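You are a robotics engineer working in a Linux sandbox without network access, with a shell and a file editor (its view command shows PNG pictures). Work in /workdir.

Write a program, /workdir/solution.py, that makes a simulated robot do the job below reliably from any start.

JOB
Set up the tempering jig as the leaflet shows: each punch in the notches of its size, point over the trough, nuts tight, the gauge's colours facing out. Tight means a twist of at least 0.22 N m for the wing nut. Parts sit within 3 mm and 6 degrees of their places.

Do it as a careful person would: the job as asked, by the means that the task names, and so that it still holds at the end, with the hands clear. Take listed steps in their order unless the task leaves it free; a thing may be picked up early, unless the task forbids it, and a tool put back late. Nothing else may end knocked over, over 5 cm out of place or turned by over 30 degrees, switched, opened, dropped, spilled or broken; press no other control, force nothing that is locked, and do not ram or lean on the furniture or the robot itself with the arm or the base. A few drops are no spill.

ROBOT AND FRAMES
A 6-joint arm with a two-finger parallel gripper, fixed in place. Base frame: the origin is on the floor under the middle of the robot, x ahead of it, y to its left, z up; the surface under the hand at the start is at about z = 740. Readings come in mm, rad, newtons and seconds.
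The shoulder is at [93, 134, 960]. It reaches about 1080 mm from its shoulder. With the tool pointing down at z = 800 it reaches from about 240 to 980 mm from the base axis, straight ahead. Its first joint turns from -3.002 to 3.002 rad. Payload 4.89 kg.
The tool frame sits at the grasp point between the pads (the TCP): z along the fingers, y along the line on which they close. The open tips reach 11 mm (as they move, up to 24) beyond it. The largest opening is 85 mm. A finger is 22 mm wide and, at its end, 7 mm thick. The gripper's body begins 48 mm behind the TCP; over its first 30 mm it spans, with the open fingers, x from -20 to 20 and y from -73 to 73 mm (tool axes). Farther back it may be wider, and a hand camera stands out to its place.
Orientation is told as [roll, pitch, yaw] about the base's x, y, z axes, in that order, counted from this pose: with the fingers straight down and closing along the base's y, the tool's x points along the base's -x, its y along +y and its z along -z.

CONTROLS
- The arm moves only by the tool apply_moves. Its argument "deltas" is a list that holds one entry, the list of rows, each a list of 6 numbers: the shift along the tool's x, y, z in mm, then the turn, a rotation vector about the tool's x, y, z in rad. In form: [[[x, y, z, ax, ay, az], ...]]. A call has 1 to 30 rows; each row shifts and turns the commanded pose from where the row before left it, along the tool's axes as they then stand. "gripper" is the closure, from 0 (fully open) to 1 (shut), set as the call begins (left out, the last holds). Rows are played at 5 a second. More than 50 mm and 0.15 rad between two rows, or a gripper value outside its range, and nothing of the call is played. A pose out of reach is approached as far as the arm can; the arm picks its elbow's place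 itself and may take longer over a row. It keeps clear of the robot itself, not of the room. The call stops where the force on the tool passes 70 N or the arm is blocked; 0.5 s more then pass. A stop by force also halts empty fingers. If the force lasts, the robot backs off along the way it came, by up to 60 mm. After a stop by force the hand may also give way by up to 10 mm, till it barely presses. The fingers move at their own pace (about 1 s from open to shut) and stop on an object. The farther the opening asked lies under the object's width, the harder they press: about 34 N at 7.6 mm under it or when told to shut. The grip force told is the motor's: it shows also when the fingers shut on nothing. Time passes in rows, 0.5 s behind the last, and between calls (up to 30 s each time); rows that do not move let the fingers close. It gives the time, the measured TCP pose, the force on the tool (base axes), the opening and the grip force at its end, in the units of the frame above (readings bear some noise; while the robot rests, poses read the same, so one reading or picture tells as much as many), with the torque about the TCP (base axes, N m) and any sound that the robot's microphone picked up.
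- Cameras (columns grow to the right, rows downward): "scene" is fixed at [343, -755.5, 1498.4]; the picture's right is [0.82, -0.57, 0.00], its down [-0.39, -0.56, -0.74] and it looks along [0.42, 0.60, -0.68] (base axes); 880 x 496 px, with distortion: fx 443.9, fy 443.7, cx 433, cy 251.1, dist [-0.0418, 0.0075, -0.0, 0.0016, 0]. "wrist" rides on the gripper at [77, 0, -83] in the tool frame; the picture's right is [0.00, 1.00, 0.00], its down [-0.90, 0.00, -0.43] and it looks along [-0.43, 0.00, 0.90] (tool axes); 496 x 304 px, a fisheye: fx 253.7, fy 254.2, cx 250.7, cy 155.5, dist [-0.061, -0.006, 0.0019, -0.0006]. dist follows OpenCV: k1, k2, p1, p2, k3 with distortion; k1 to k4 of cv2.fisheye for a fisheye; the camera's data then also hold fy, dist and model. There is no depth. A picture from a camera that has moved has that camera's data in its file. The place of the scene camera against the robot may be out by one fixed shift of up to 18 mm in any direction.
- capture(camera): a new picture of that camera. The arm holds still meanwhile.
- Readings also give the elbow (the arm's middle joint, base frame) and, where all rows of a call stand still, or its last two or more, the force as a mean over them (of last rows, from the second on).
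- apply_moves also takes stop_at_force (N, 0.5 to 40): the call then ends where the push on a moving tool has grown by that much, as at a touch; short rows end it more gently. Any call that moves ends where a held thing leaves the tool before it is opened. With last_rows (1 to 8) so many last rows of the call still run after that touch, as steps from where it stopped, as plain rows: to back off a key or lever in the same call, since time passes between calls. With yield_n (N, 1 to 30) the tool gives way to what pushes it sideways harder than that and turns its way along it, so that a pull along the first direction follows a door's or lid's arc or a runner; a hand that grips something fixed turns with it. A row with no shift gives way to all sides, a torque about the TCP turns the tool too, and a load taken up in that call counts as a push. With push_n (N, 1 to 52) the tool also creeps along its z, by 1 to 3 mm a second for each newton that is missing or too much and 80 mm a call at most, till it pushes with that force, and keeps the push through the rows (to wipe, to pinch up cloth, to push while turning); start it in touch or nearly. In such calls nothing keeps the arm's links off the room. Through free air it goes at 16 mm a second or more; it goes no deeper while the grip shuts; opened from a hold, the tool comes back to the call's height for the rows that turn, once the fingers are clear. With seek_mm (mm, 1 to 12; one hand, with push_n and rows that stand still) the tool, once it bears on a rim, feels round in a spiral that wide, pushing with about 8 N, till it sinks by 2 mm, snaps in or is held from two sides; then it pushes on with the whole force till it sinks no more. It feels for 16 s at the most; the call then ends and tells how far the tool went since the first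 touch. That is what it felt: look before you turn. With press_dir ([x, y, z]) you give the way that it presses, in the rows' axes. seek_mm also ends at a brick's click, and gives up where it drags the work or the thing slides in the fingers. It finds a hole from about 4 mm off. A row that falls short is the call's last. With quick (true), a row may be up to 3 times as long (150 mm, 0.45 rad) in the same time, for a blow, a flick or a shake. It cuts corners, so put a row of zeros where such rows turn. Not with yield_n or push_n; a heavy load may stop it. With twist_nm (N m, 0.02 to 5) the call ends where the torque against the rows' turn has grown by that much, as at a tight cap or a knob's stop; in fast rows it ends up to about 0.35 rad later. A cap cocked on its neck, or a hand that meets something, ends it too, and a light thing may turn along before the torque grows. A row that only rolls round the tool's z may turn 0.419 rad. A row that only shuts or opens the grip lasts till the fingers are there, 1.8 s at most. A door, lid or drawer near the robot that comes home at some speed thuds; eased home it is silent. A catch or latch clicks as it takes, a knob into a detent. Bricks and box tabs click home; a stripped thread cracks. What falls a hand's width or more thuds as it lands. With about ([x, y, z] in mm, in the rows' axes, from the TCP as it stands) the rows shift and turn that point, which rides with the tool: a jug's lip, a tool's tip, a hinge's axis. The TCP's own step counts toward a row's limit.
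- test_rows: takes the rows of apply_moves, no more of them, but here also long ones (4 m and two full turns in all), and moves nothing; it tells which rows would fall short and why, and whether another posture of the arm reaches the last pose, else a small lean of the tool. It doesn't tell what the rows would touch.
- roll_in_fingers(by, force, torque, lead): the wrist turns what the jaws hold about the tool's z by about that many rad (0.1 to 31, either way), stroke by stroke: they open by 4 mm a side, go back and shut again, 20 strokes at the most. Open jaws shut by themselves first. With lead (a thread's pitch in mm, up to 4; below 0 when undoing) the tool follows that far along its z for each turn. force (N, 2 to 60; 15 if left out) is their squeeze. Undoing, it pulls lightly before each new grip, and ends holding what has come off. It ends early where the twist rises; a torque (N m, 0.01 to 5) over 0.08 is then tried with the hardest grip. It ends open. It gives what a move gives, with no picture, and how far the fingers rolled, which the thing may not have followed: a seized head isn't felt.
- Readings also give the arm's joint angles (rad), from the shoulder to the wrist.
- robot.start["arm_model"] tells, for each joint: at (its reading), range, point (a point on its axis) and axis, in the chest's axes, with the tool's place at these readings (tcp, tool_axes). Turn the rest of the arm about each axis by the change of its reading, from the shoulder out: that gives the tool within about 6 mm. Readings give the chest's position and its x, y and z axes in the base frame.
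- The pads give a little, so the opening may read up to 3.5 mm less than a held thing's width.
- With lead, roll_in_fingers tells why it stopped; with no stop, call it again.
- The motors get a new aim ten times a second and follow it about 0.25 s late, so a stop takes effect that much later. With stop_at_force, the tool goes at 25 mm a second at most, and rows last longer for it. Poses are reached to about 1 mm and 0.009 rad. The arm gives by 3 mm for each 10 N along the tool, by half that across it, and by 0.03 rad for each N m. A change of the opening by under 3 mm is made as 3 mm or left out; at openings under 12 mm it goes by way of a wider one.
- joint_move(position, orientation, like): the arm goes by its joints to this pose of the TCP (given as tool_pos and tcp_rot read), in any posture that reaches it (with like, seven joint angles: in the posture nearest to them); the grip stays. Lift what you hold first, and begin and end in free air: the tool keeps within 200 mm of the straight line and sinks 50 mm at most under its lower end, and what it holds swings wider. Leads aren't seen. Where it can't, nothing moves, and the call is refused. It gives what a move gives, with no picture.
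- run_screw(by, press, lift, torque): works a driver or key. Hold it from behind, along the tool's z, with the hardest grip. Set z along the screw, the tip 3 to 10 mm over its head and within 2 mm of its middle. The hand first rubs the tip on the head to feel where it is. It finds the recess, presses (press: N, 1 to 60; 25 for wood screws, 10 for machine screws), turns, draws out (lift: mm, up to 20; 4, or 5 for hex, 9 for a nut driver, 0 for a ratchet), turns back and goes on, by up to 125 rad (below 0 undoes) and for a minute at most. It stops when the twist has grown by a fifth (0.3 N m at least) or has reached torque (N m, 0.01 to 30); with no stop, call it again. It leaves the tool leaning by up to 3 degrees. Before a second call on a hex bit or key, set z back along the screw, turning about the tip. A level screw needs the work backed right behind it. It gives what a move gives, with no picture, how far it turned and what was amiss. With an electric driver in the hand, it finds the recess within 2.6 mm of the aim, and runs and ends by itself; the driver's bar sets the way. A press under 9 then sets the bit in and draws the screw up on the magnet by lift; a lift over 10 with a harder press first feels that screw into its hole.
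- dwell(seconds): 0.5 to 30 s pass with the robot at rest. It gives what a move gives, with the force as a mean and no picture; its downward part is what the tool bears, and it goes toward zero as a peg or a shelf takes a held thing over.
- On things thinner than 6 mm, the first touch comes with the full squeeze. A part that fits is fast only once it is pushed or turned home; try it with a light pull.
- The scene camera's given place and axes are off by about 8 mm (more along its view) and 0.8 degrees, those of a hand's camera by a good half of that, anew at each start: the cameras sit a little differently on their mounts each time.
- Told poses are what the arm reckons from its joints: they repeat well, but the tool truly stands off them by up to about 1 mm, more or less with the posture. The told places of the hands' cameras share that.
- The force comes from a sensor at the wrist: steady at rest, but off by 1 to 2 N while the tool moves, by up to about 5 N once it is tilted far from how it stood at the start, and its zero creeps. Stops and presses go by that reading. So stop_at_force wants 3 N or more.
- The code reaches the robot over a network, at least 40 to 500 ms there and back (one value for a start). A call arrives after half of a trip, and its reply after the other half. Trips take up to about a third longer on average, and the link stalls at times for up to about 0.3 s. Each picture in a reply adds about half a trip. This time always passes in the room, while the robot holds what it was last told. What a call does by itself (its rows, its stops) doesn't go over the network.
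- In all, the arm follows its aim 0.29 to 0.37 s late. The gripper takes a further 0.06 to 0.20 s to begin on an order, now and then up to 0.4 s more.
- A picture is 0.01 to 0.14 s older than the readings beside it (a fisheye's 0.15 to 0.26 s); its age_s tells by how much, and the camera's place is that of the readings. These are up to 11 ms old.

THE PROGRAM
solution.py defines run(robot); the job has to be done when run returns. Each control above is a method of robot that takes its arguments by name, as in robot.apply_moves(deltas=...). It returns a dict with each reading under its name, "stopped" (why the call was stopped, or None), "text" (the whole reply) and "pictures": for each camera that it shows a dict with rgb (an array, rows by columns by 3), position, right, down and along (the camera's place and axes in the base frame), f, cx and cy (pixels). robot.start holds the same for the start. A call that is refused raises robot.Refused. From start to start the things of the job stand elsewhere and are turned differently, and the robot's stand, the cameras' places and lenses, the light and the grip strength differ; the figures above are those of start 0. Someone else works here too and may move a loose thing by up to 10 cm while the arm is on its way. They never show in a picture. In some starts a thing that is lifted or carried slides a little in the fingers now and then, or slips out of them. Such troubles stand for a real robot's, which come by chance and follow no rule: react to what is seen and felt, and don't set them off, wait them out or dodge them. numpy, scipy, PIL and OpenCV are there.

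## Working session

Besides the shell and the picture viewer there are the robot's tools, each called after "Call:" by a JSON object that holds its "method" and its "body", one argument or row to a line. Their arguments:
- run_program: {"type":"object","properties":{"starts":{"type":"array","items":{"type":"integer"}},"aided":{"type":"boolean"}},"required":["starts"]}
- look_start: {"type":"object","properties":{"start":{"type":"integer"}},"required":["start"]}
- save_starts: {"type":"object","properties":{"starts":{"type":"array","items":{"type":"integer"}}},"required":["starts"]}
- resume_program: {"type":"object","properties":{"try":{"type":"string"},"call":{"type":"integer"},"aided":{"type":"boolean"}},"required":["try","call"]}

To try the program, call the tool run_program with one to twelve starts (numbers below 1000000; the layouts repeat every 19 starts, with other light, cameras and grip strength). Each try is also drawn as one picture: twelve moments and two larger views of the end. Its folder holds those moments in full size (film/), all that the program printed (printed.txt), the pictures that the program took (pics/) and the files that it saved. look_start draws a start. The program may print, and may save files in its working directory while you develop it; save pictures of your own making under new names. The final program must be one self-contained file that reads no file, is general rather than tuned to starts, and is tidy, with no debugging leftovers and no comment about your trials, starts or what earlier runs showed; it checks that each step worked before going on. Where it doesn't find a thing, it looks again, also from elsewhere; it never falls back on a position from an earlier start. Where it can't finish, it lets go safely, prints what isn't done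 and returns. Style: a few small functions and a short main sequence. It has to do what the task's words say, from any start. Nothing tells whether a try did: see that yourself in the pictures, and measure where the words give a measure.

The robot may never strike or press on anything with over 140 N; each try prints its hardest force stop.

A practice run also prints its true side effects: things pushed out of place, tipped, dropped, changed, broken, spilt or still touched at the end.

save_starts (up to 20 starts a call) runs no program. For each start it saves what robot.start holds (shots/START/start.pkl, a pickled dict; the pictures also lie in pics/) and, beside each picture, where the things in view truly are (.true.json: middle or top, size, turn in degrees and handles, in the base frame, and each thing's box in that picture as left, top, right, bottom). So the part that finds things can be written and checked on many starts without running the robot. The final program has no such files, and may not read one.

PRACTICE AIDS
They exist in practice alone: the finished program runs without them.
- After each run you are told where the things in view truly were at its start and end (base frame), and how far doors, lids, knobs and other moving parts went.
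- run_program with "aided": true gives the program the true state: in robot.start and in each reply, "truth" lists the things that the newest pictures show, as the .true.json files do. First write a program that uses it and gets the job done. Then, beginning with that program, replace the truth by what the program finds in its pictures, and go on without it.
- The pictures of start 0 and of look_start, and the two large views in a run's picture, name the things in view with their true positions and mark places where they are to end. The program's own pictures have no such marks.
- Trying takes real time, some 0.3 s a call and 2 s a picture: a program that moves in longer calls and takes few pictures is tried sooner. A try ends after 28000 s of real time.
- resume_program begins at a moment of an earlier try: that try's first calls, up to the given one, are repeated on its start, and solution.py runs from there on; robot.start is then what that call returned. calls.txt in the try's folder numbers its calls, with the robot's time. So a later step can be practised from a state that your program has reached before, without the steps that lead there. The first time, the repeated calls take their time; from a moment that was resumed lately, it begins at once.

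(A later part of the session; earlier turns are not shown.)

Call:
{"method": "run_program", "body": {
  "starts": [1,3,5,12],
  "aided": true
}}

```text
start 1: the program ran to its end; ended at 4282 s after 1671 calls; force stops 0; side effects: none; picture: runs/017_start1/film.png
truly, at the start (base frame, mm): tempering jig base middle [695.0, -105.0, 784.0], turned -90.0 degrees; firebrick strip middle [758.0, 106.0, 748.0], turned -12.0 degrees; copper comb middle [729.0, 189.0, 749.0], turned -2.0 degrees; steel comb middle [558.0, 88.0, 757.0], turned 84.0 degrees; quench trough middle [846.0, -71.0, 748.0], turned -93.0 degrees; small hardened punch middle [839.0, -313.0, 748.0], turned -94.0 degrees; medium hardened punch middle [710.0, -308.0, 749.0], turned -12.0 degrees; large hardened punch middle [705.0, -372.0, 751.0], turned 4.0 degrees; large hardened punch middle [523.0, -118.0, 751.0], turned -95.0 degrees; medium hardened punch middle [921.0, -436.0, 749.0], turned 42.0 degrees; small hardened punch middle [497.0, -267.0, 748.0], turned 125.0 degrees; clamp bar middle [719.0, 235.0, 751.0], turned -1.0 degrees; spacer sleeve middle [598.0, -434.0, 762.0], turned -174.0 degrees; brass collar middle [836.0, -411.0, 744.0], turned -17.0 degrees; spacer sleeve middle [570.0, -534.0, 762.0], turned -122.0 degrees; brass collar middle [426.0, -298.0, 744.0], turned -79.0 degrees
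truly, at the end (base frame, mm): tempering jig base middle [695.0, -105.0, 784.0], turned -90.0 degrees; firebrick strip middle [758.0, 106.0, 748.0], turned -12.0 degrees; copper comb middle [729.0, 189.0, 749.0], turned -2.0 degrees; steel comb middle [558.0, 88.0, 757.0], turned 84.0 degrees; quench trough middle [653.0, -113.0, 763.0], turned -90.0 degrees; small hardened punch middle [839.0, -313.0, 748.0], turned -94.0 degrees; medium hardened punch middle [710.0, -308.0, 749.0], turned -12.0 degrees; large hardened punch middle [705.0, -372.0, 751.0], turned 4.0 degrees; large hardened punch middle [523.0, -118.0, 751.0], turned -95.0 degrees; medium hardened punch middle [921.0, -436.0, 749.0], turned 42.0 degrees; small hardened punch middle [497.0, -267.0, 748.0], turned 125.0 degrees; clamp bar middle [719.0, 235.0, 751.0], turned -1.0 degrees; spacer sleeve middle [598.0, -434.0, 762.0], turned -174.0 degrees; brass collar middle [836.0, -411.0, 744.0], turned -17.0 degrees; spacer sleeve middle [570.0, -534.0, 762.0], turned -122.0 degrees; brass collar middle [426.0, -298.0, 744.0], turned -79.0 degrees
Stopped: no trough was found. Not done: trough, brick, steel comb, copper comb, small punch, small punch, medium punch, medium punch, large punch, large punch, sleeve, sleeve, bar, collar, collar, nut, nut, cover, gauge, thermometer

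start 3: the program ran to its end; ended at 1163 s after 587 calls; force stops 0; side effects: none; picture: runs/017_start3/film.png
truly, at the start (base frame, mm): tempering jig base middle [695.0, -105.0, 784.0], turned -90.0 degrees; firebrick strip middle [618.0, 100.0, 748.0], turned 175.0 degrees; copper comb middle [803.0, 151.0, 749.0], turned 1.0 degrees; steel comb middle [682.0, 193.0, 757.0], turned 2.0 degrees; quench trough middle [842.0, -62.0, 748.0], turned -92.0 degrees; small hardened punch middle [787.0, -304.0, 748.0], turned -168.0 degrees; medium hardened punch middle [511.0, -353.0, 749.0], turned 90.0 degrees; large hardened punch middle [486.0, -165.0, 751.0], turned 138.0 degrees; large hardened punch middle [463.0, -253.0, 751.0], turned -172.0 degrees; medium hardened punch middle [973.0, -522.0, 749.0], turned 30.0 degrees; small hardened punch middle [678.0, -400.0, 748.0], turned -94.0 degrees; clamp bar middle [775.0, 254.0, 751.0], turned -10.0 degrees; spacer sleeve middle [536.0, -607.0, 762.0], turned 106.0 degrees; brass collar middle [642.0, -492.0, 744.0], turned 105.0 degrees; spacer sleeve middle [776.0, -429.0, 762.0], turned 117.0 degrees; brass collar middle [814.0, -357.0, 744.0], turned -136.0 degrees
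truly, at the end (base frame, mm): tempering jig base middle [695.0, -105.0, 784.0], turned -90.0 degrees; firebrick strip middle [752.0, -104.0, 758.0], turned -90.0 degrees; copper comb middle [753.0, -105.0, 775.0], turned 90.0 degrees; steel comb middle [709.0, -105.0, 767.0], turned 90.0 degrees; quench trough middle [653.0, -105.0, 758.0], turned -90.0 degrees; small hardened punch middle [721.0, -10.0, 785.0], turned -180.0 degrees; medium hardened punch middle [720.0, -162.0, 783.0], turned 180.0 degrees; large hardened punch middle [716.0, -124.0, 782.0], turned 180.0 degrees; large hardened punch middle [716.0, -86.0, 782.0], turned 180.0 degrees; medium hardened punch middle [719.0, -48.0, 783.0], turned 180.0 degrees; small hardened punch middle [721.0, -201.0, 785.0], turned 180.0 degrees; clamp bar middle [725.0, -106.0, 804.0], turned 90.0 degrees; spacer sleeve middle [726.0, -239.0, 772.0], turned -177.0 degrees; brass collar middle [725.0, -240.0, 806.0], turned -158.0 degrees; brass collar middle [725.0, 31.0, 806.0], turned -157.0 degrees; heat cover middle [845.0, 377.0, 756.0], turned 169.0 degrees
Stopped: the nut had shifted. Not done: nut, cover, gauge, thermometer

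start 5: the program crashed; ended at 229 s after 108 calls; force stops 0; side effects: jig strip is still touched; picture: runs/017_start5/film.png
truly, at the start (base frame, mm): tempering jig base middle [695.0, -155.0, 784.0], turned -90.0 degrees; firebrick strip middle [746.0, 82.0, 748.0], turned 167.0 degrees; copper comb middle [523.0, 13.0, 749.0], turned 87.0 degrees; steel comb middle [690.0, 155.0, 757.0], turned -5.0 degrees; quench trough middle [840.0, -145.0, 748.0], turned -90.0 degrees; small hardened punch middle [790.0, -415.0, 748.0], turned 102.0 degrees; medium hardened punch middle [589.0, -458.0, 749.0], turned -96.0 degrees; large hardened punch middle [709.0, -427.0, 751.0], turned -97.0 degrees; large hardened punch middle [517.0, -636.0, 751.0], turned -137.0 degrees; medium hardened punch middle [841.0, -371.0, 749.0], turned -86.0 degrees; small hardened punch middle [470.0, -195.0, 748.0], turned 140.0 degrees; clamp bar middle [690.0, 202.0, 751.0], turned -1.0 degrees; spacer sleeve middle [646.0, -334.0, 762.0], turned 76.0 degrees; brass collar middle [540.0, -518.0, 744.0], turned -61.0 degrees; spacer sleeve middle [664.0, -509.0, 762.0], turned -12.0 degrees; brass collar middle [655.0, -426.0, 744.0], turned 45.0 degrees
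truly, at the end (base frame, mm): tempering jig base middle [695.0, -155.0, 784.0], turned -90.0 degrees; firebrick strip middle [749.0, -166.0, 797.0], turned -89.0 degrees; copper comb middle [523.0, 13.0, 749.0], turned 87.0 degrees; steel comb middle [690.0, 155.0, 757.0], turned -5.0 degrees; quench trough middle [653.0, -155.0, 758.0], turned 90.0 degrees; small hardened punch middle [790.0, -415.0, 748.0], turned 102.0 degrees; medium hardened punch middle [589.0, -458.0, 749.0], turned -96.0 degrees; large hardened punch middle [709.0, -427.0, 751.0], turned -97.0 degrees; large hardened punch middle [517.0, -636.0, 751.0], turned -137.0 degrees; medium hardened punch middle [841.0, -371.0, 749.0], turned -86.0 degrees; small hardened punch middle [470.0, -195.0, 748.0], turned 140.0 degrees; clamp bar middle [690.0, 202.0, 751.0], turned -1.0 degrees; spacer sleeve middle [646.0, -334.0, 762.0], turned 76.0 degrees; brass collar middle [540.0, -518.0, 744.0], turned -61.0 degrees; spacer sleeve middle [664.0, -509.0, 762.0], turned -12.0 degrees; brass collar middle [655.0, -426.0, 744.0], turned 45.0 degrees
Traceback (most recent call last):
  File "solution.py", line 1475, in fill
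    if advance(bench, seat):
       ~~~~~~~^^^^^^^^^^^^^
  File "solution.py", line 1537, in w
    try: r=fn(*a,**k)
           ~~^^^^^^^^
  File "solution.py", line 1445, in advance
    lower(bench, goal, *((seat.entry, 13 if thing.kind is NUT else 2.5) if final else (5, 6)))
    ~~~~~^^^^^^^^^^^^^^^^^^^^^^^^^^^^^^^^^^^^^^^^^^^^^^^^^^^^^^^^^^^^^^^^^^^^^^^^^^^^^^^^^^^^^
  File "solution.py", line 1537, in w
    try: r=fn(*a,**k)
           ~~^^^^^^^^
  File "solution.py", line 1340, in lower
    raise Trouble(f'the {bench.load.kind.name} did not go in')
<run_path>.Trouble: the brick did not go in

During handling of the above exception, another exception occurred:

Traceback (most recent call last):
  File "solution.py", line 1572, in run
    try: real_run(SPY)
         ~~~~~~~~^^^^^
  File "solution.py", line 1489, in run
    fill(bench, todo[0])
    ~~~~^^^^^^^^^^^^^^^^
  File "solution.py", line 1537, in w
    try: r=fn(*a,**k)
           ~~^^^^^^^^
  File "solution.py", line 1479, in fill
    recover(bench, error)
    ~~~~~~~^^^^^^^^^^^^^^
  File "solution.py", line 1537, in w
    try: r=fn(*a,**k)
           ~~^^^^^^^^
  File "solution.py", line 1465, in recover
    return put_aside(bench)
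  File "solution.py", line 1418, in put_aside
    lower(bench, min(goals, key=cost), 5, 6)
                 ~~~^^^^^^^^^^^^^^^^^
ValueError: min() iterable argument is empty

start 12: the program ran to its end; ended at 1203 s after 590 calls; force stops 0; side effects: none; picture: runs/017_start12/film.png
truly, at the start (base frame, mm): tempering jig base middle [695.0, -55.0, 784.0], turned -90.0 degrees; firebrick strip middle [667.0, 145.0, 748.0], turned -2.0 degrees; copper comb middle [622.0, 422.0, 749.0], turned -171.0 degrees; steel comb middle [645.0, 213.0, 757.0], turned -169.0 degrees; quench trough middle [840.0, -45.0, 748.0], turned -90.0 degrees; small hardened punch middle [611.0, -301.0, 748.0], turned -69.0 degrees; medium hardened punch middle [541.0, -345.0, 749.0], turned 95.0 degrees; large hardened punch middle [741.0, -328.0, 751.0], turned -86.0 degrees; large hardened punch middle [913.0, -462.0, 751.0], turned 7.0 degrees; medium hardened punch middle [937.0, -327.0, 749.0], turned -145.0 degrees; small hardened punch middle [511.0, 45.0, 748.0], turned -171.0 degrees; clamp bar middle [738.0, 286.0, 751.0], turned -1.0 degrees; spacer sleeve middle [558.0, -459.0, 762.0], turned -106.0 degrees; brass collar middle [543.0, -586.0, 744.0], turned -39.0 degrees; spacer sleeve middle [392.0, -376.0, 762.0], turned 61.0 degrees; brass collar middle [552.0, -208.0, 744.0], turned -137.0 degrees
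truly, at the end (base frame, mm): tempering jig base middle [695.0, -55.0, 784.0], turned -90.0 degrees; firebrick strip middle [753.0, -55.0, 758.0], turned 90.0 degrees; copper comb middle [752.0, -55.0, 775.0], turned -90.0 degrees; steel comb middle [708.0, -54.0, 767.0], turned -90.0 degrees; quench trough middle [654.0, -55.0, 758.0], turned -90.0 degrees; small hardened punch middle [717.0, 41.0, 785.0], turned 180.0 degrees; medium hardened punch middle [718.0, -111.0, 783.0], turned 179.0 degrees; large hardened punch middle [717.0, -74.0, 782.0], turned -180.0 degrees; large hardened punch middle [715.0, -35.0, 782.0], turned 180.0 degrees; medium hardened punch middle [715.0, 2.0, 783.0], turned 180.0 degrees; small hardened punch middle [721.0, -150.0, 785.0], turned 180.0 degrees; clamp bar middle [726.0, -53.0, 804.0], turned 90.0 degrees; spacer sleeve middle [725.0, 80.0, 772.0], turned -80.0 degrees; brass collar middle [726.0, 80.0, 806.0], turned 114.0 degrees; spacer sleeve middle [725.0, -189.0, 772.0], turned -158.0 degrees; brass collar middle [726.0, -189.0, 806.0], turned 68.0 degrees
Stopped: the nut was lost. Not done: nut, nut, cover, gauge, thermometer
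```

```bash
cd /workdir; ls; wc -l src/*.py dev/*.py; ls runs | tail -20
```

```text
ba.py
build.py
dev
devlib.py
dv.py
fitjig.py
fitparts.py
geo.py
lib.py
montage.py
ortho.py
pfit.py
pics
pv.py
runs
shots
show.py
solution.py
src
st.py
start0
t1.py
t10.py
t11.py
t12.py
t13.py
t2.py
t3.py
t4.py
t5.py
t6.py
t7.py
t8.py
t9.py
tmp
vis0.py
   94 src/a_geometry.py
   95 src/b_arm.py
  116 src/c_shapes.py
  145 src/d_parts.py
  182 src/e_camera.py
  211 src/f_finding.py
  294 src/g_planning.py
  138 src/h_bench.py
  144 src/i_handling.py
   75 src/j_main.py
   61 dev/exp1.py
   31 dev/exp2.py
   53 dev/exp3.py
   24 dev/exp4.py
   22 dev/exp5.py
   31 dev/harness.py
   41 dev/pp.py
   44 dev/trace.py
 1801 total
009_start12
009_start13
009_start14
009_start15
009_start16
009_start17
009_start18
010_start0
010_start2
011_start0
011_start2
012_start2
013_start2
014_start2
015_start2
016_start2
017_start1
017_start12
017_start3
017_start5
```

```bash
cd /workdir; cat src/a_geometry.py src/b_arm.py src/c_shapes.py
```

```text
"""Sets up the tempering jig in the order of its leaflet.

Parts are found and measured by fitting edge models to wrist camera pictures. Lengths are in mm, angles in rad,
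and a pose is a 4 x 4 matrix in the base frame.
"""
import contextlib
import copy
import functools
import itertools
from dataclasses import dataclass, field, replace

import cv2
import numpy as np
from scipy import ndimage
from scipy.sparse.csgraph import dijkstra
from scipy.spatial import ConvexHull, cKDTree
from scipy.spatial.transform import Rotation

PI = np.pi
X, Y, Z = np.eye(3)


class Trouble(Exception):
    """A step did not work."""


class Lost(Trouble):
    """A thing is not where it was thought to be, and has to be sought round a place."""

    def __init__(self, thing, place):
        super().__init__(f'the {thing.kind.name} was lost')
        self.thing, self.place = thing, place


# ---------------------------------------------------------------- geometry

def unit(v):
    return v / np.maximum(np.linalg.norm(v, axis=-1, keepdims=True), 1e-9)


def wrap(angle):
    return (angle + PI) % (2 * PI) - PI


def frame(axes, origin):
    pose = np.eye(4)
    pose[:3, :3], pose[:3, 3] = axes, origin
    return pose


def shift(x=0.0, y=0.0, z=0.0):
    return frame(np.eye(3), (x, y, z))


def turn(vector):
    return frame(cv2.Rodrigues(np.asarray(vector, float))[0], 0)


def inverse(pose):
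    return frame(pose[:3, :3].T, -pose[:3, :3].T @ pose[:3, 3])


def apply(pose, points):
    return points @ pose[:3, :3].T + pose[:3, 3]


def nudge(change):
    """The pose made of a shift and a rotation vector."""
    return frame(turn(change[3:])[:3, :3], change[:3])


def difference(start, end):
    """Shift and rotation vector from one pose to another, in the axes of the first."""
    step = inverse(start) @ end
    return np.r_[step[:3, 3], Rotation.from_matrix(step[:3, :3]).as_rotvec()]


def raised(pose, height):
    return shift(z=height) @ pose


def heading(vector):
    return np.arctan2(vector[1], vector[0])


def grid(area, cell):
    (x0, x1), (y0, y1) = area
    return np.stack(np.meshgrid(np.arange(x0, x1, cell), np.arange(y0, y1, cell), indexing='ij'), -1)


def swing(start, end):
    """The smallest rotation vector that takes one direction to another."""
    axis = np.cross(start, end)
    return unit(axis) * np.arctan2(np.linalg.norm(axis), start @ end)


# ---------------------------------------------------------------- arm

DOWN = np.diag([-1.0, 1.0, -1.0, 1.0])
SHOULDER = np.array([60.0, 0.0, 960.0])
UPPER_ARM, FOREARM, WRIST_SIDE, WRIST_LINK, HAND_LENGTH = 425.0, 392.0, 134.0, 100.0, 242.0
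ROLL_LIMIT = 2.9


def tool_pose(position, yaw, lean=(0, 0, 0)):
    return shift(*position) @ turn(lean) @ turn(yaw * Z) @ DOWN


def posture(pose):
    """Wrist roll, spare reach, and the places of elbow and wrist joints for a tool pose; None if out of reach."""
    along = pose[:3, 2]
    hand = pose[:3, 3] - HAND_LENGTH * along
    radius = np.hypot(*(hand - SHOULDER)[:2])
    if radius < 220:
        return None
    pan = heading(hand - SHOULDER) - np.arcsin(WRIST_SIDE / radius)
    ahead, side = np.array([np.cos(pan), np.sin(pan), 0]), np.array([-np.sin(pan), np.cos(pan), 0])
    link = unit(np.cross(along, side))
    wrist = hand - WRIST_LINK * link
    out, up = (wrist - SHOULDER) @ ahead, wrist[2] - SHOULDER[2]
    span = np.hypot(out, up)
    spare = min(UPPER_ARM + FOREARM - span, (out - 165) / 2)
    roll = np.arctan2(link @ pose[:3, 1], -link @ pose[:3, 0])
    if spare < 3 or abs(roll) > ROLL_LIMIT or abs(along @ side) > 0.85:
        return None
    rise = np.arctan2(up, out) + np.arccos((span ** 2 + UPPER_ARM ** 2 - FOREARM ** 2) / (2 * span * UPPER_ARM))
    elbow = SHOULDER + 7 * side + UPPER_ARM * (np.cos(rise) * ahead + np.sin(rise) * Z)
    return dict(pan=pan, roll=roll, spare=spare, side=side, link=link, elbow=elbow, wrist=wrist, hand=hand)


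def lean_and_yaw(pose):
    """The tool's lean from the vertical, and its yaw counted so that the wrist does not wind past its stop."""
    lean = swing(-Z, pose[:3, 2])
    yaw = heading((turn(-lean) @ pose @ DOWN)[:3, 0])
    hand = pose[:3, 3] - HAND_LENGTH * pose[:3, 2] - SHOULDER
    pan = heading(hand) - np.arcsin(min(1.0, WRIST_SIDE / np.hypot(*hand[:2])))
    link = np.cross(pose[:3, 2], [-np.sin(pan), np.cos(pan), 0])
    wound = pan - np.arctan2(link @ pose[:3, 1], -link @ pose[:3, 0])
    return lean, wound + wrap(yaw - wound)


def line(start, end, step=45.0):
    """Poses on the straight way from one tool pose to another, without the first."""
    (lean0, yaw0), (lean1, yaw1) = lean_and_yaw(start), lean_and_yaw(end)
    way = end[:3, 3] - start[:3, 3]
    count = int(max(np.linalg.norm(way) / step, (abs(yaw1 - yaw0) + np.linalg.norm(lean1 - lean0)) / 0.14)) + 1
    return [tool_pose(start[:3, 3] + f * way, yaw0 + f * (yaw1 - yaw0), lean0 + f * (lean1 - lean0))
            for f in np.arange(1, count + 1) / count]


class Arm:
    """Moves the tool, and keeps the newest readings and the pose that the arm aims at."""

    def __init__(self, robot):
        self.robot = robot
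        self.note(robot.start)
        self.aim = self.pose

    def note(self, reply):
        self.reply = reply
        self.pose = frame(Rotation.from_euler('xyz', reply['tcp_rot']).as_matrix(), reply['tool_pos']) @ DOWN
        self.width = reply['gripper_width']

    def play(self, rows, opening=None, **options):
        """Plays rows of tool steps; tells whether they all ran."""
        if opening is not None:
            options['gripper'] = float(np.clip(1 - opening / 85, 0, 1))
        rows = [[float(value) for value in row] for row in rows]
        for first in range(0, len(rows), 30):
            self.note(self.robot.apply_moves(deltas=[rows[first:first + 30]], **options))
            self.aim = functools.reduce(np.matmul, map(nudge, np.array(rows[first:first + 30])), self.aim)
            error = difference(self.aim, self.pose)
            astray = self.reply['stopped'] or np.abs(error / (4, 4, 4, 0.05, 0.05, 0.05)).max() > 1
            self.aim = self.pose if astray else self.aim @ nudge(error / 4)
            if astray:
                return False
        return True

    def follow(self, poses, step=45.0, rest=1, **options):
        """Goes through the poses on straight lines."""
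        way = [self.aim]
        for pose in poses:
            way += line(way[-1], pose, step) + [pose]
        rows = [difference(a, b) for a, b in zip(way, way[1:-1])]
        return self.play(rows + [np.zeros(6)] * rest, **options)

    def grip(self, opening):
        self.play([np.zeros(6)], opening)
        self.play([np.zeros(6)])


# ---------------------------------------------------------------- shapes

def ring(radius, z, sides=20, x=0.0, y=0.0):
    angles = (np.arange(sides) + 0.5) * 2 * PI / sides
    return np.c_[x + radius * np.cos(angles), y + radius * np.sin(angles), np.full(sides, float(z))]


def rectangle(xs, ys, z):
    return np.array([(xs[i], ys[j], z) for i, j in ((0, 0), (1, 0), (1, 1), (0, 1))], float)


def box(xs, ys, zs):
    return np.array([rectangle(xs, ys, z) for z in zs])


def lathe(profile, sides=20, x=0.0, y=0.0):
    return np.array([ring(radius, z, sides, x, y) for radius, z in profile])


def prism(outline, half_width):
    return np.array([[(x, y, z) for x, z in outline] for y in (-half_width, half_width)], float)


def span(half, middle=0.0):
    return middle - half, middle + half


def faces_and_edges(solid):
    """Planes of a convex stack of rings, and its edges as two ends and the normals of the two faces that meet."""
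    nxt, middle = np.roll(solid, -1, 1), solid.mean((0, 1))
    sides = unit(np.cross(nxt[1:] - solid[:-1], solid[1:] - nxt[:-1]))
    sides *= np.sign(((solid[:-1] - middle) * sides).sum(2, keepdims=True))
    caps = [unit(np.cross(solid[k], nxt[k]).sum(0)) for k in (0, -1)]
    caps = [cap * np.sign(cap @ (solid[k, 0] - middle)) for cap, k in zip(caps, (0, -1))]
    normals = np.concatenate([0 * sides[:1] + caps[0], sides, 0 * sides[:1] + caps[1]])
    around = np.stack([solid, nxt, normals[:-1], normals[1:]], 2)
    along = np.stack([solid[:-1], solid[1:], sides, np.roll(sides, 1, 1)], 2)
    planes, points = np.r_[sides.reshape(-1, 3), caps], np.r_[solid[:-1].reshape(-1, 3), solid[[0, -1], 0]]
    return np.c_[planes, (planes * points).sum(1)], np.r_[around.reshape(-1, 4, 3), along.reshape(-1, 4, 3)]


class Shape:
    """Convex solids with points along their edges. Rims are outlines of holes, each with its face's normal."""

    def __init__(self, solids, rims=(), step=2.5):
        self.solids = solids
        self.corners = np.concatenate([solid.reshape(-1, 3) for solid in solids])
        self.middle = (self.corners.min(0) + self.corners.max(0)) / 2
        self.radius = np.linalg.norm(self.corners - self.middle, axis=1).max()
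        planes, edges = zip(*map(faces_and_edges, solids))
        self.planes, self.first = np.concatenate(planes), np.cumsum([0] + [len(p) for p in planes[:-1]])
        rims = [np.stack([rim, np.roll(rim, -1, 0), 0 * rim + normal, 0 * rim - normal], 1) for rim, normal in rims]
        edges = np.concatenate(list(edges) + rims)
        counts = np.maximum(1, np.round(np.linalg.norm(edges[:, 1] - edges[:, 0], axis=1) / step)).astype(int)
        start, end, left, right = np.repeat(edges, counts, 0).transpose(1, 0, 2)
        points = start + np.concatenate([(np.arange(n) + 0.5) / n for n in counts])[:, None] * (end - start)
        across = 0.3 * (left - right)
        seam = (self.holds(points + across) | self.holds(points - across)) & (abs((left * right).sum(1)) < 0.3)
        keep = ~seam | self.holds(points + 0.3 * (left + right))
        self.points, self.tangents, self.left, self.right = points[keep], unit(end - start)[keep], left[keep], right[keep]
        self.sharp = (self.left * self.right).sum(1) < 0.8

    def cloud(self):
        """Points on the edges and throughout the body."""
        lattice = np.mgrid[tuple(slice(low + 1, high, max(7, self.radius / 22))
                                 for low, high in zip(self.corners.min(0), self.corners.max(0)))].reshape(3, -1).T
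        return np.r_[self.points, self.corners, lattice[self.depth(lattice) > (-4 if self.radius > 200 else 0)]]

    def depth(self, points):
        """How far points lie inside the shape; below zero outside."""
        return -np.maximum.reduceat(points @ self.planes[:, :3].T - self.planes[:, 3], self.first, 1).min(1)

    def holds(self, points):
        return self.depth(points) > 0

    def hides(self, points, eye):
        slope = unit(eye - points) @ self.planes[:, :3].T
        cut = (self.planes[:, 3] - 0.25 - points @ self.planes[:, :3].T) / np.where(abs(slope) < 1e-9, 1e-9, slope)
        enter = np.maximum.reduceat(np.where(slope <= -1e-9, cut, -1e9), self.first, 1)
        leave = np.minimum.reduceat(np.where(slope > -1e-9, cut, 1e9), self.first, 1)
        return ((enter < leave) & (leave > 0)).any(1)

    def facing(self, eye):
        """Indices of the points on outlines and creases that face the eye, and which of them are on outlines."""
        left, right = (((eye - self.points) * normals).sum(1) > 0 for normals in (self.left, self.right))
        index = np.flatnonzero((left != right) | (left & right & self.sharp))
        return index, (left != right)[index]


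@functools.lru_cache(None)
def hand_boxes(opening):
    """Middles and half sizes of boxes in tool axes: four round the body and camera, then five round each finger."""
    side, tip = opening / 2, tip_length(opening)
    limits = [((-20, 20), (-50, 50), (-82, -48)), ((-40, 40), (-42, 42), (-205, -78)),
              ((38, 102), (-20, 20), (-137, -78)), ((-57, -35), (-20, 20), (-137, -83))]
    for sign in (-1, 1):
        limits += [(xs, sorted(sign * np.array(ys)), zs) for xs, ys, zs in (
            ((-11, 11), (side, side + 7.5), (tip - 39, tip)),
            ((-7.5, 7.5), (side + 7, side + 12), (tip - 39, tip - 9)),
            ((-19.5, 19.5), (side + 1, side + 15), (-60, tip - 37)),
            ((-14, 14), (side + 12, side + 33), (-60, tip - 41)),
            ((-14, 14), (30, 62 + 0.13 * opening), (-82, tip - 60)))]
    limits = np.array(limits, float)
    return limits.mean(2), np.diff(limits)[..., 0] / 2


def tip_length(opening):
    """How far the finger tips reach past the TCP."""
    return np.sqrt(57.15 ** 2 - (opening / 2 - 4.9) ** 2) - 33.2


def box_corners(middles, halves):
    return middles[:, None] + halves[:, None] * np.array(list(itertools.product((-1, 1), repeat=3)))
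```

```bash
cd /workdir; cat src/d_parts.py src/e_camera.py
```

```text
# ---------------------------------------------------------------- the jig and its parts
# The jig's origin lies on the table under the plate's middle, x towards its back wall.

TABLE, PLATE = 740.0, 10.0
STUD_X, STUD_Y, STUD_TOP, PIN_X, PIN_Y, PIN_TOP, POST_TOP = 30.0, 135.0, 89.0, 71.8, 131.0, 75.0, 54.3
TROUGH_X, STEEL_X, COPPER_X, GAUGE_X, WALL_X = -42.0, 13.0, 57.0, -87.0, 87.8
COMB_TOP, PUNCH_TOP, BAR_LEVEL = 45.0, 53.0, 53.7
PUNCHES = {'small punch': (16, 120, 95), 'medium punch': (19, 125, 57), 'large punch': (22, 130, 19)}


def jig_shape():
    solids = [box(span(99.2), span(149.3), (0, PLATE)), box((WALL_X, WALL_X + 3.9), span(114.2), (PLATE, 50.3))]
    pockets = ((TROUGH_X, 28.0, 110.8, 12.0, 15.3, 3.2), (STEEL_X, 5.9, 115.3, 11.5, 26.0, 4.0),
               (COPPER_X, 10.4, 115.3, 11.5, 34.1, 4.1), (GAUGE_X, 6.7, 60.6, 7.9, 19.4, 3.6))
    for side in (-1, 1):
        for x, half, end, leg, top, wall in pockets:
            solids.append(box(span(half + wall, x), (side * end, side * (end + wall)), (PLATE, top)))
            solids += [box((x + s * half, x + s * (half + wall)), (side * (end - leg), side * end), (PLATE, top))
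                       for s in (-1, 1)]
        solids += [lathe([(3.9, PLATE), (3.9, STUD_TOP - 1.2), (2.9, STUD_TOP + 0.3)], 14, STUD_X, side * STUD_Y),
                   lathe([(7.7, PLATE), (7.7, POST_TOP)], 14, PIN_X, side * PIN_Y),
                   lathe([(3.4, POST_TOP), (3.4, PIN_TOP - 4), (1.9, PIN_TOP)], 12, PIN_X, side * PIN_Y)]
    return Shape(solids, step=4)


def comb_shape(width, height):
    notches = sorted((side * place, size) for size, _, place in PUNCHES.values() for side in (-1, 1))
    solids, start = [], [(-115, height), (-115, 0)]
    for place, size in notches:
        left, right = span(size / 2 + 0.85, place)
        solids.append(prism(start + [(left, 0), (left, height - 4.3), (left - 1.6, height)], width / 2))
        solids.append(box((left, right), span(width / 2), (0, height - size + PUNCH_TOP - COMB_TOP)))
        start = [(right + 1.6, height), (right, height - 4.3), (right, 0)]
    return Shape(solids + [prism(start + [(115, 0), (115, height)], width / 2)], step=3.5)


def punch_shape(size, length):
    """The origin is the middle of the axis, and the point lies towards x."""
    radius, end = size / 2, length / 2
    shank = lathe([(0.65 * radius, -end), (1.082 * radius, 12 - end), (1.082 * radius, end - 38),
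                   (0.97 * radius, end - 29)], 8)
    point = lathe([(0.94 * radius, end - 29), (0.63 * radius, end - 14.5), (0.5, end)], 10)
    return Shape([shank[..., [2, 0, 1]], point[..., [2, 0, 1]]], step=3)


def trough_shape():
    walls = [box(span(110), span(1.5, side * 25.5), (0, 16.5)) for side in (-1, 1)]
    ends = [box(span(1.5, side * 108.5), span(24), (0, 16.5)) for side in (-1, 1)]
    return Shape(walls + ends + [box(span(107), span(24), (0, 2))], step=4)


def tube_shape(radius, height):
    return Shape([lathe([(radius, 0), (radius, height)], 24)], [(ring(4.0, height, 12), Z), (ring(4.0, 0, 12), -Z)], 2)


def bar_shape():
    return Shape([box(span(150), span(11), (0, 7)), box(span(24.3), span(5.3), (7, 21))],
                 [(ring(4.6, 7, 12, side * STUD_Y), Z) for side in (-1, 1)], 3.5)


def cover_shape():
    holes = [(ring(3.85, 12, 12, side * PIN_Y), Z) for side in (-1, 1)] + [(ring(3.1, 32, 12), Z)]
    return Shape([box(span(145), span(20), (0, 12)), lathe([(9.7, 12), (9.7, 32)])], holes, 3.5)


def nut_shape():
    """The bore lies along z and the wings along x."""
    wing = np.array([(7, 1.8), (11.5, 4), (19.3, 14.5), (19.3, 22), (13, 22), (7, 12.8)])
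    return Shape([lathe([(8.5, 0), (8.5, 12.5)], 16)] + [prism(wing * (side, 1), 1.75) for side in (-1, 1)],
                 [(ring(4.1, 12.5, 12), Z), (ring(4.1, 0, 12), -Z)], 1.5)


def thermometer_shape():
    """The origin is the middle of the dial's face, and the stem lies towards z."""
    return Shape([lathe([(22.1, 0), (22.1, 10)], 28), lathe([(6.5, 10), (6.5, 18)], 12),
                  lathe([(2.75, 18), (2.75, 53), (1.0, 57)], 10)], step=2)


def leaflet_shape():
    sheet = prism([(-85, 0), (44, 264), (46, 263), (-82.7, 0)], 210)
    return Shape([solid[..., [1, 0, 2]] for solid in (sheet, box((-82, 85), span(210), (0, 2)))], step=8)


GREY, RED, YELLOW, PALE = range(4)


@dataclass(eq=False)
class Kind:
    """A sort of thing. A rest is a way to lie on the table: a turn, how many yaws look alike (0 for all), and the
    height at which its outline shows best."""
    name: str
    count: int
    shape: Shape
    tint: int
    rests: list

    @property
    def stage(self):
        """Fixtures are sought first, then the parts from long to small."""
        return 0 if self in FIXTURES else 1 + (self.shape.radius < 100) + (self.shape.radius < 40)

    def resting(self, rest, x, y, yaw, table):
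        pose = turn(yaw * Z) @ turn(self.rests[rest][0])
        return shift(x, y, table - apply(pose, self.shape.corners)[:, 2].min()) @ pose


UPRIGHT, ON_SIDE, STEM_DOWN = 0 * X, PI / 2 * X, (PI / 2 + np.arctan2(21.0, 47.0)) * X
JIG = Kind('jig', 1, jig_shape(), GREY, [(UPRIGHT, 1, 8)])
LEAFLET = Kind('leaflet', 1, leaflet_shape(), GREY, [(UPRIGHT, 1, 8)])
RACK = Kind('rack', 1, Shape([box(span(128.5), span(40.4), (0, 39))], step=4), PALE, [(UPRIGHT, 2, 40)])
PICKETS = Kind('pickets', 1, Shape([box(span(110), span(14), (39, 212))], step=6), GREY, [])
BLOCK = Kind('block', 1, Shape([box(span(30.2), span(30.2), (0, 45.4))]), PALE, [(UPRIGHT, 4, 40)])
FIXTURES = [LEAFLET, RACK, BLOCK]
KINDS = {kind.name: kind for kind in (
    Kind('trough', 1, trough_shape(), GREY, [(UPRIGHT, 2, 8)]),
    Kind('cover', 1, cover_shape(), PALE, [(UPRIGHT, 2, 8)]),
    Kind('bar', 1, bar_shape(), RED, [(UPRIGHT, 2, 8)]),
    Kind('copper comb', 1, comb_shape(20, 19), RED, [(UPRIGHT, 2, 8)]),
    Kind('brick', 1, Shape([box(span(115), span(10), (0, 16))], step=3.5), GREY, [(UPRIGHT, 2, 8)]),
    Kind('steel comb', 1, comb_shape(11, 35), GREY, [(UPRIGHT, 2, 24)]),
    Kind('gauge', 1, Shape([box(span(60), span(6), (0, 27.5))]), GREY, [(UPRIGHT, 2, 24)]),
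    *(Kind(name, 2, punch_shape(size, length), GREY, [(UPRIGHT, 1, 8)]) for name, (size, length, _) in PUNCHES.items()),
    Kind('thermometer', 1, thermometer_shape(), GREY, [(UPRIGHT, 0, 8), (ON_SIDE, 1, 24), (STEM_DOWN, 1, 24)]),
    Kind('nut', 2, nut_shape(), GREY, [(UPRIGHT, 2, 8), (ON_SIDE, 1, 8)]),
    Kind('sleeve', 2, tube_shape(9, 43), GREY, [(UPRIGHT, 0, 40)]),
    Kind('collar', 2, tube_shape(11.5, 9), YELLOW, [(UPRIGHT, 0, 8)]))}
NUT, GAUGE, THERMOMETER = KINDS['nut'], KINDS['gauge'], KINDS['thermometer']


@dataclass(eq=False)
class Thing:
    kind: Kind
    pose: np.ndarray
    merit: float = 0.0
    placed: bool = False

    @property
    def model(self):
        return self.kind.shape, self.pose

    @property
    def middle(self):
        return apply(self.pose, self.kind.shape.middle)


# ---------------------------------------------------------------- camera and edge fitting

ON_TABLE = (8, 8, 0.05, 1e-4, 1e-4, 0.3)
COARSE = (7, 5, 3, 2, 2)
FINE = (4, 3, 2, 2, 2)


@dataclass
class Camera:
    """What is learnt about the wrist camera: a correction of its told place, and the colour it gives the table."""
    mount: np.ndarray = field(default_factory=lambda: np.zeros(6))
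    wood: np.ndarray = None


class Picture:
    """A wrist camera picture, with a mask of the pixels that may be used."""

    def __init__(self, shot, tool, opening, camera):
        left, _, right = np.linalg.svd(np.array([shot['right'], shot['down'], shot['along']], float).T)
        self.told = frame(left @ right, shot['position'])
        self.tool, self.opening, self.camera = tool, opening, camera
        self.scale, self.centre = np.array([shot['f'], shot['fy']]), np.array([shot['cx'], shot['cy']])
        self.lens = np.r_[shot['dist'][::-1], 1]
        self.rgb = shot['rgb']
        self.tones = cv2.GaussianBlur(np.sqrt(self.rgb.astype(np.float32) / 255), (0, 0), 0.6)
        self.usable = self.clear_of_hand()
        self.cache = {}

    @property
    def pose(self):
        return self.told @ nudge(self.camera.mount)

    def project(self, points):
        pose = self.pose
        local = (points - pose[:3, 3]) @ pose[:3, :3]
        off = np.hypot(local[..., 0], local[..., 1])
        angle = np.minimum(np.arctan2(off, local[..., 2]), 1.5)
        stretch = angle * np.polyval(self.lens, angle ** 2) / np.maximum(off, 1e-9)
        return local[..., :2] * stretch[..., None] * self.scale + self.centre

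    def clear_of_hand(self):
        usable = np.zeros(self.rgb.shape[:2], np.uint8)
        cv2.circle(usable, tuple(int(c) for c in self.centre), int(0.95 * self.scale[0]), 1, -1)
        usable[:3] = usable[-3:] = usable[:, :3] = usable[:, -3:] = 0
        middles, halves = hand_boxes(self.opening)
        for corners in box_corners(middles[4:], halves[4:] + 1.0):
            outline = cv2.convexHull(self.project(apply(self.tool, corners)).astype(np.int32))
            cv2.fillConvexPoly(usable, outline, 0)
        return usable

    def silhouette(self, shape, pose):
        mask = np.zeros_like(self.usable)
        for solid in shape.solids:
            edges = [np.linspace(solid, np.roll(solid, 1, axis), 2 + int(shape.radius / 40)) for axis in (0, 1)]
            pixels = self.project(apply(pose, np.reshape(edges, (-1, 3))))
            cv2.fillConvexPoly(mask, cv2.convexHull(np.round(pixels).astype(np.int32)), 1)
        return mask

    def without(self, things):
        """The same picture with the things masked out."""
        rest = copy.copy(self)
        for thing in things:
            if self.shows(self.project(apply(thing.pose, thing.kind.shape.points[::9]))).any():
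                rest.usable = rest.usable & ~cv2.dilate(self.silhouette(*thing.model), np.ones((3, 3)))
        return rest

    def sample(self, image, pixels, blend=cv2.INTER_LINEAR):
        pixels = np.atleast_3d(pixels.T).T.astype(np.float32) if pixels.ndim == 2 else pixels.astype(np.float32)
        return cv2.remap(image, pixels[..., 0], pixels[..., 1], blend)

    def shows(self, pixels):
        u, v = np.moveaxis(np.round(pixels).astype(int), -1, 0)
        return self.usable[np.clip(v, 0, self.usable.shape[0] - 1), np.clip(u, 0, self.usable.shape[1] - 1)] > 0


def unhidden(points, eye, others):
    """Which points no other (shape, pose) hides from the eye."""
    free, sight = np.ones(len(points), bool), unit(points - eye)
    for shape, pose in others:
        offset = apply(pose, shape.middle) - eye
        near = free & (offset @ offset - (sight @ offset) ** 2 < shape.radius ** 2)
        if near.any():
            back = inverse(pose)
            free[near] = ~shape.hides(apply(back, points[near]), apply(back, eye))
    return free


def visible_edges(picture, shape, pose, others):
    """Indices of a shape's edge points that the picture shows, and which of them are on outlines."""
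    eye = picture.pose[:3, 3]
    index, outline = shape.facing(apply(inverse(pose), eye))
    points = apply(pose, shape.points[index])
    keep = picture.shows(picture.project(points))
    keep[keep] = unhidden(points[keep], eye, [(shape, pose), *others])
    return index[keep], outline[keep]


def common_slide(slopes, across, slide):
    """The offsets across the edges that belong to the one shift in the picture with most edge strength."""
    offsets = grid((span(slide), span(slide)), 1.0).reshape(-1, 2) @ across[::2].T
    columns = np.clip(np.round(2 * offsets).astype(int) + slopes.shape[1] // 2, 0, slopes.shape[1] - 1)
    best = slopes[::2][np.arange(offsets.shape[1]), columns].sum(1).argmax()
    return across @ grid((span(slide), span(slide)), 1.0).reshape(-1, 2)[best]


def match_edges(picture, shape, pose, index, reach, slide=0):
    """Seeks a picture edge across each model edge, within reach of a common slide (both in pixels). Gives the points,
    their pixels per mm, offsets and strengths."""
    points, tangents = apply(pose, shape.points[index]), shape.tangents[index] @ pose[:3, :3].T
    sideways = unit(np.cross(points - picture.pose[:3, 3], tangents))
    pixels, ahead, aside = picture.project(np.stack([points, points + 0.5 * tangents, points + sideways]))
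    along = unit(ahead - pixels)
    across = along @ np.array([[0.0, 1.0], [-1.0, 0.0]])
    steps = np.arange(-reach - slide - 1, reach + slide + 1.01, 0.5)
    scan = pixels[:, None] + steps[:, None] * across[:, None]
    profile = sum(picture.sample(picture.tones, scan + k * along[:, None], cv2.INTER_CUBIC) for k in (-1.2, 0, 1.2)) / 3
    slope = np.linalg.norm(profile[:, 2:] - profile[:, :-2], axis=2)
    merit = np.sqrt(np.minimum(slope[:, 1:-1], 0.08)) * picture.shows(scan[:, 2:-2])
    expected = common_slide(merit, across, slide)[:, None] if slide else 0
    merit *= (slope[:, 1:-1] >= slope[:, 2:]) & (slope[:, 1:-1] > slope[:, :-2]) & (abs(steps[2:-2] - expected) < reach)
    best, rows = (merit * np.exp(-2 * ((steps[2:-2] - expected) / reach) ** 2)).argmax(1), np.arange(len(points))
    before, top, after = slope[rows, best], slope[rows, best + 1], slope[rows, best + 2]
    offsets = steps[best + 2] + 0.25 * np.clip((before - after) / np.minimum(before - 2 * top + after, -1e-6), -2, 2)
    strength = np.clip((top - 0.012) / 0.03, 0, 1) * (merit.max(1) > 0)
    return points, sideways * ((aside - pixels) * across).sum(1, keepdims=True), offsets, strength


def motion_rows(points, gains, pose):
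    """How far edge points move in the picture for a shift and a turn in the axes of a pose."""
    return np.c_[gains @ pose[:3, :3], np.cross(points - pose[:3, 3], gains) @ pose[:3, :3]]


def robust_step(rows, offsets, strength, reach, spread, moved):
    """A least squares step that discounts stray matches and keeps the whole change within the prior spread."""
    step, prior = np.zeros(len(spread)), 1 / np.square(spread)
    for _ in range(6):
        weights = strength / (1 + (4 * (rows @ step - offsets) / reach) ** 2) / reach ** 2
        step = np.linalg.solve(rows.T @ (rows * weights[:, None]) + np.diag(prior),
                               rows.T @ (weights * offsets) - prior * moved)
    return step


def fit(shape, pose, pictures, spread=ON_TABLE, reaches=FINE, others=(), axes=None):
    """Moves a shape onto its edges in the pictures. Gives its pose and the share of its outline that is there."""
    axes = np.eye(3) if axes is None else axes
    moved, support = np.zeros(6), 0.0
    for count, reach in enumerate(reaches):
        if count % 2 == 0:
            seen = [(picture, *visible_edges(picture, shape, pose, others)) for picture in pictures]
            seen = [view for view in seen if len(view[1])]
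        if sum(len(index) for _, index, _ in seen) < 10:
            return pose, 0.0
        matches = [match_edges(picture, shape, pose, index, reach) for picture, index, _ in seen]
        points, gains, offsets, strength = map(np.concatenate, zip(*matches))
        pivot = frame(axes, apply(pose, shape.middle))
        rows = motion_rows(points, gains, pivot)
        step = robust_step(rows, offsets, strength, reach, spread, moved)
        moved = moved + step
        pose = pivot @ nudge(step) @ inverse(pivot) @ pose
        weights = np.where(np.concatenate([outline for _, _, outline in seen]), 1.0, 0.3)
        support = np.average(strength * np.exp(-(rows @ step - offsets) ** 2), weights=weights)
    return pose, support


def calibrate(shape, pose, pictures, others=()):
    """Fits the camera's mount along with a fixed shape seen from all round. Gives the shape's pose."""
    mount, moved = pictures[0].camera.mount, np.zeros(12)
    spread = np.array([8, 8, 8, 0.015, 0.015, 0.015, 10, 10, 2, 0.002, 0.002, 0.05])
    for reach, slide in ((3, 18), (3, 10), (3, 6), (3, 0), (3, 0), (2, 0), (2, 0)):
        blocks = []
        for picture in pictures:
            index, _ = visible_edges(picture, shape, pose, others)
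            points, gains, offsets, strength = match_edges(picture, shape, pose, index, reach, slide)
            blocks.append((np.c_[-motion_rows(points, gains, picture.pose), motion_rows(points, gains, pose)],
                           offsets, strength))
        step = robust_step(*map(np.concatenate, zip(*blocks)), reach + slide / 2, spread, moved)
        moved += step
        mount += step[:6]
        pose = pose @ nudge(step[6:])
    return pose
```

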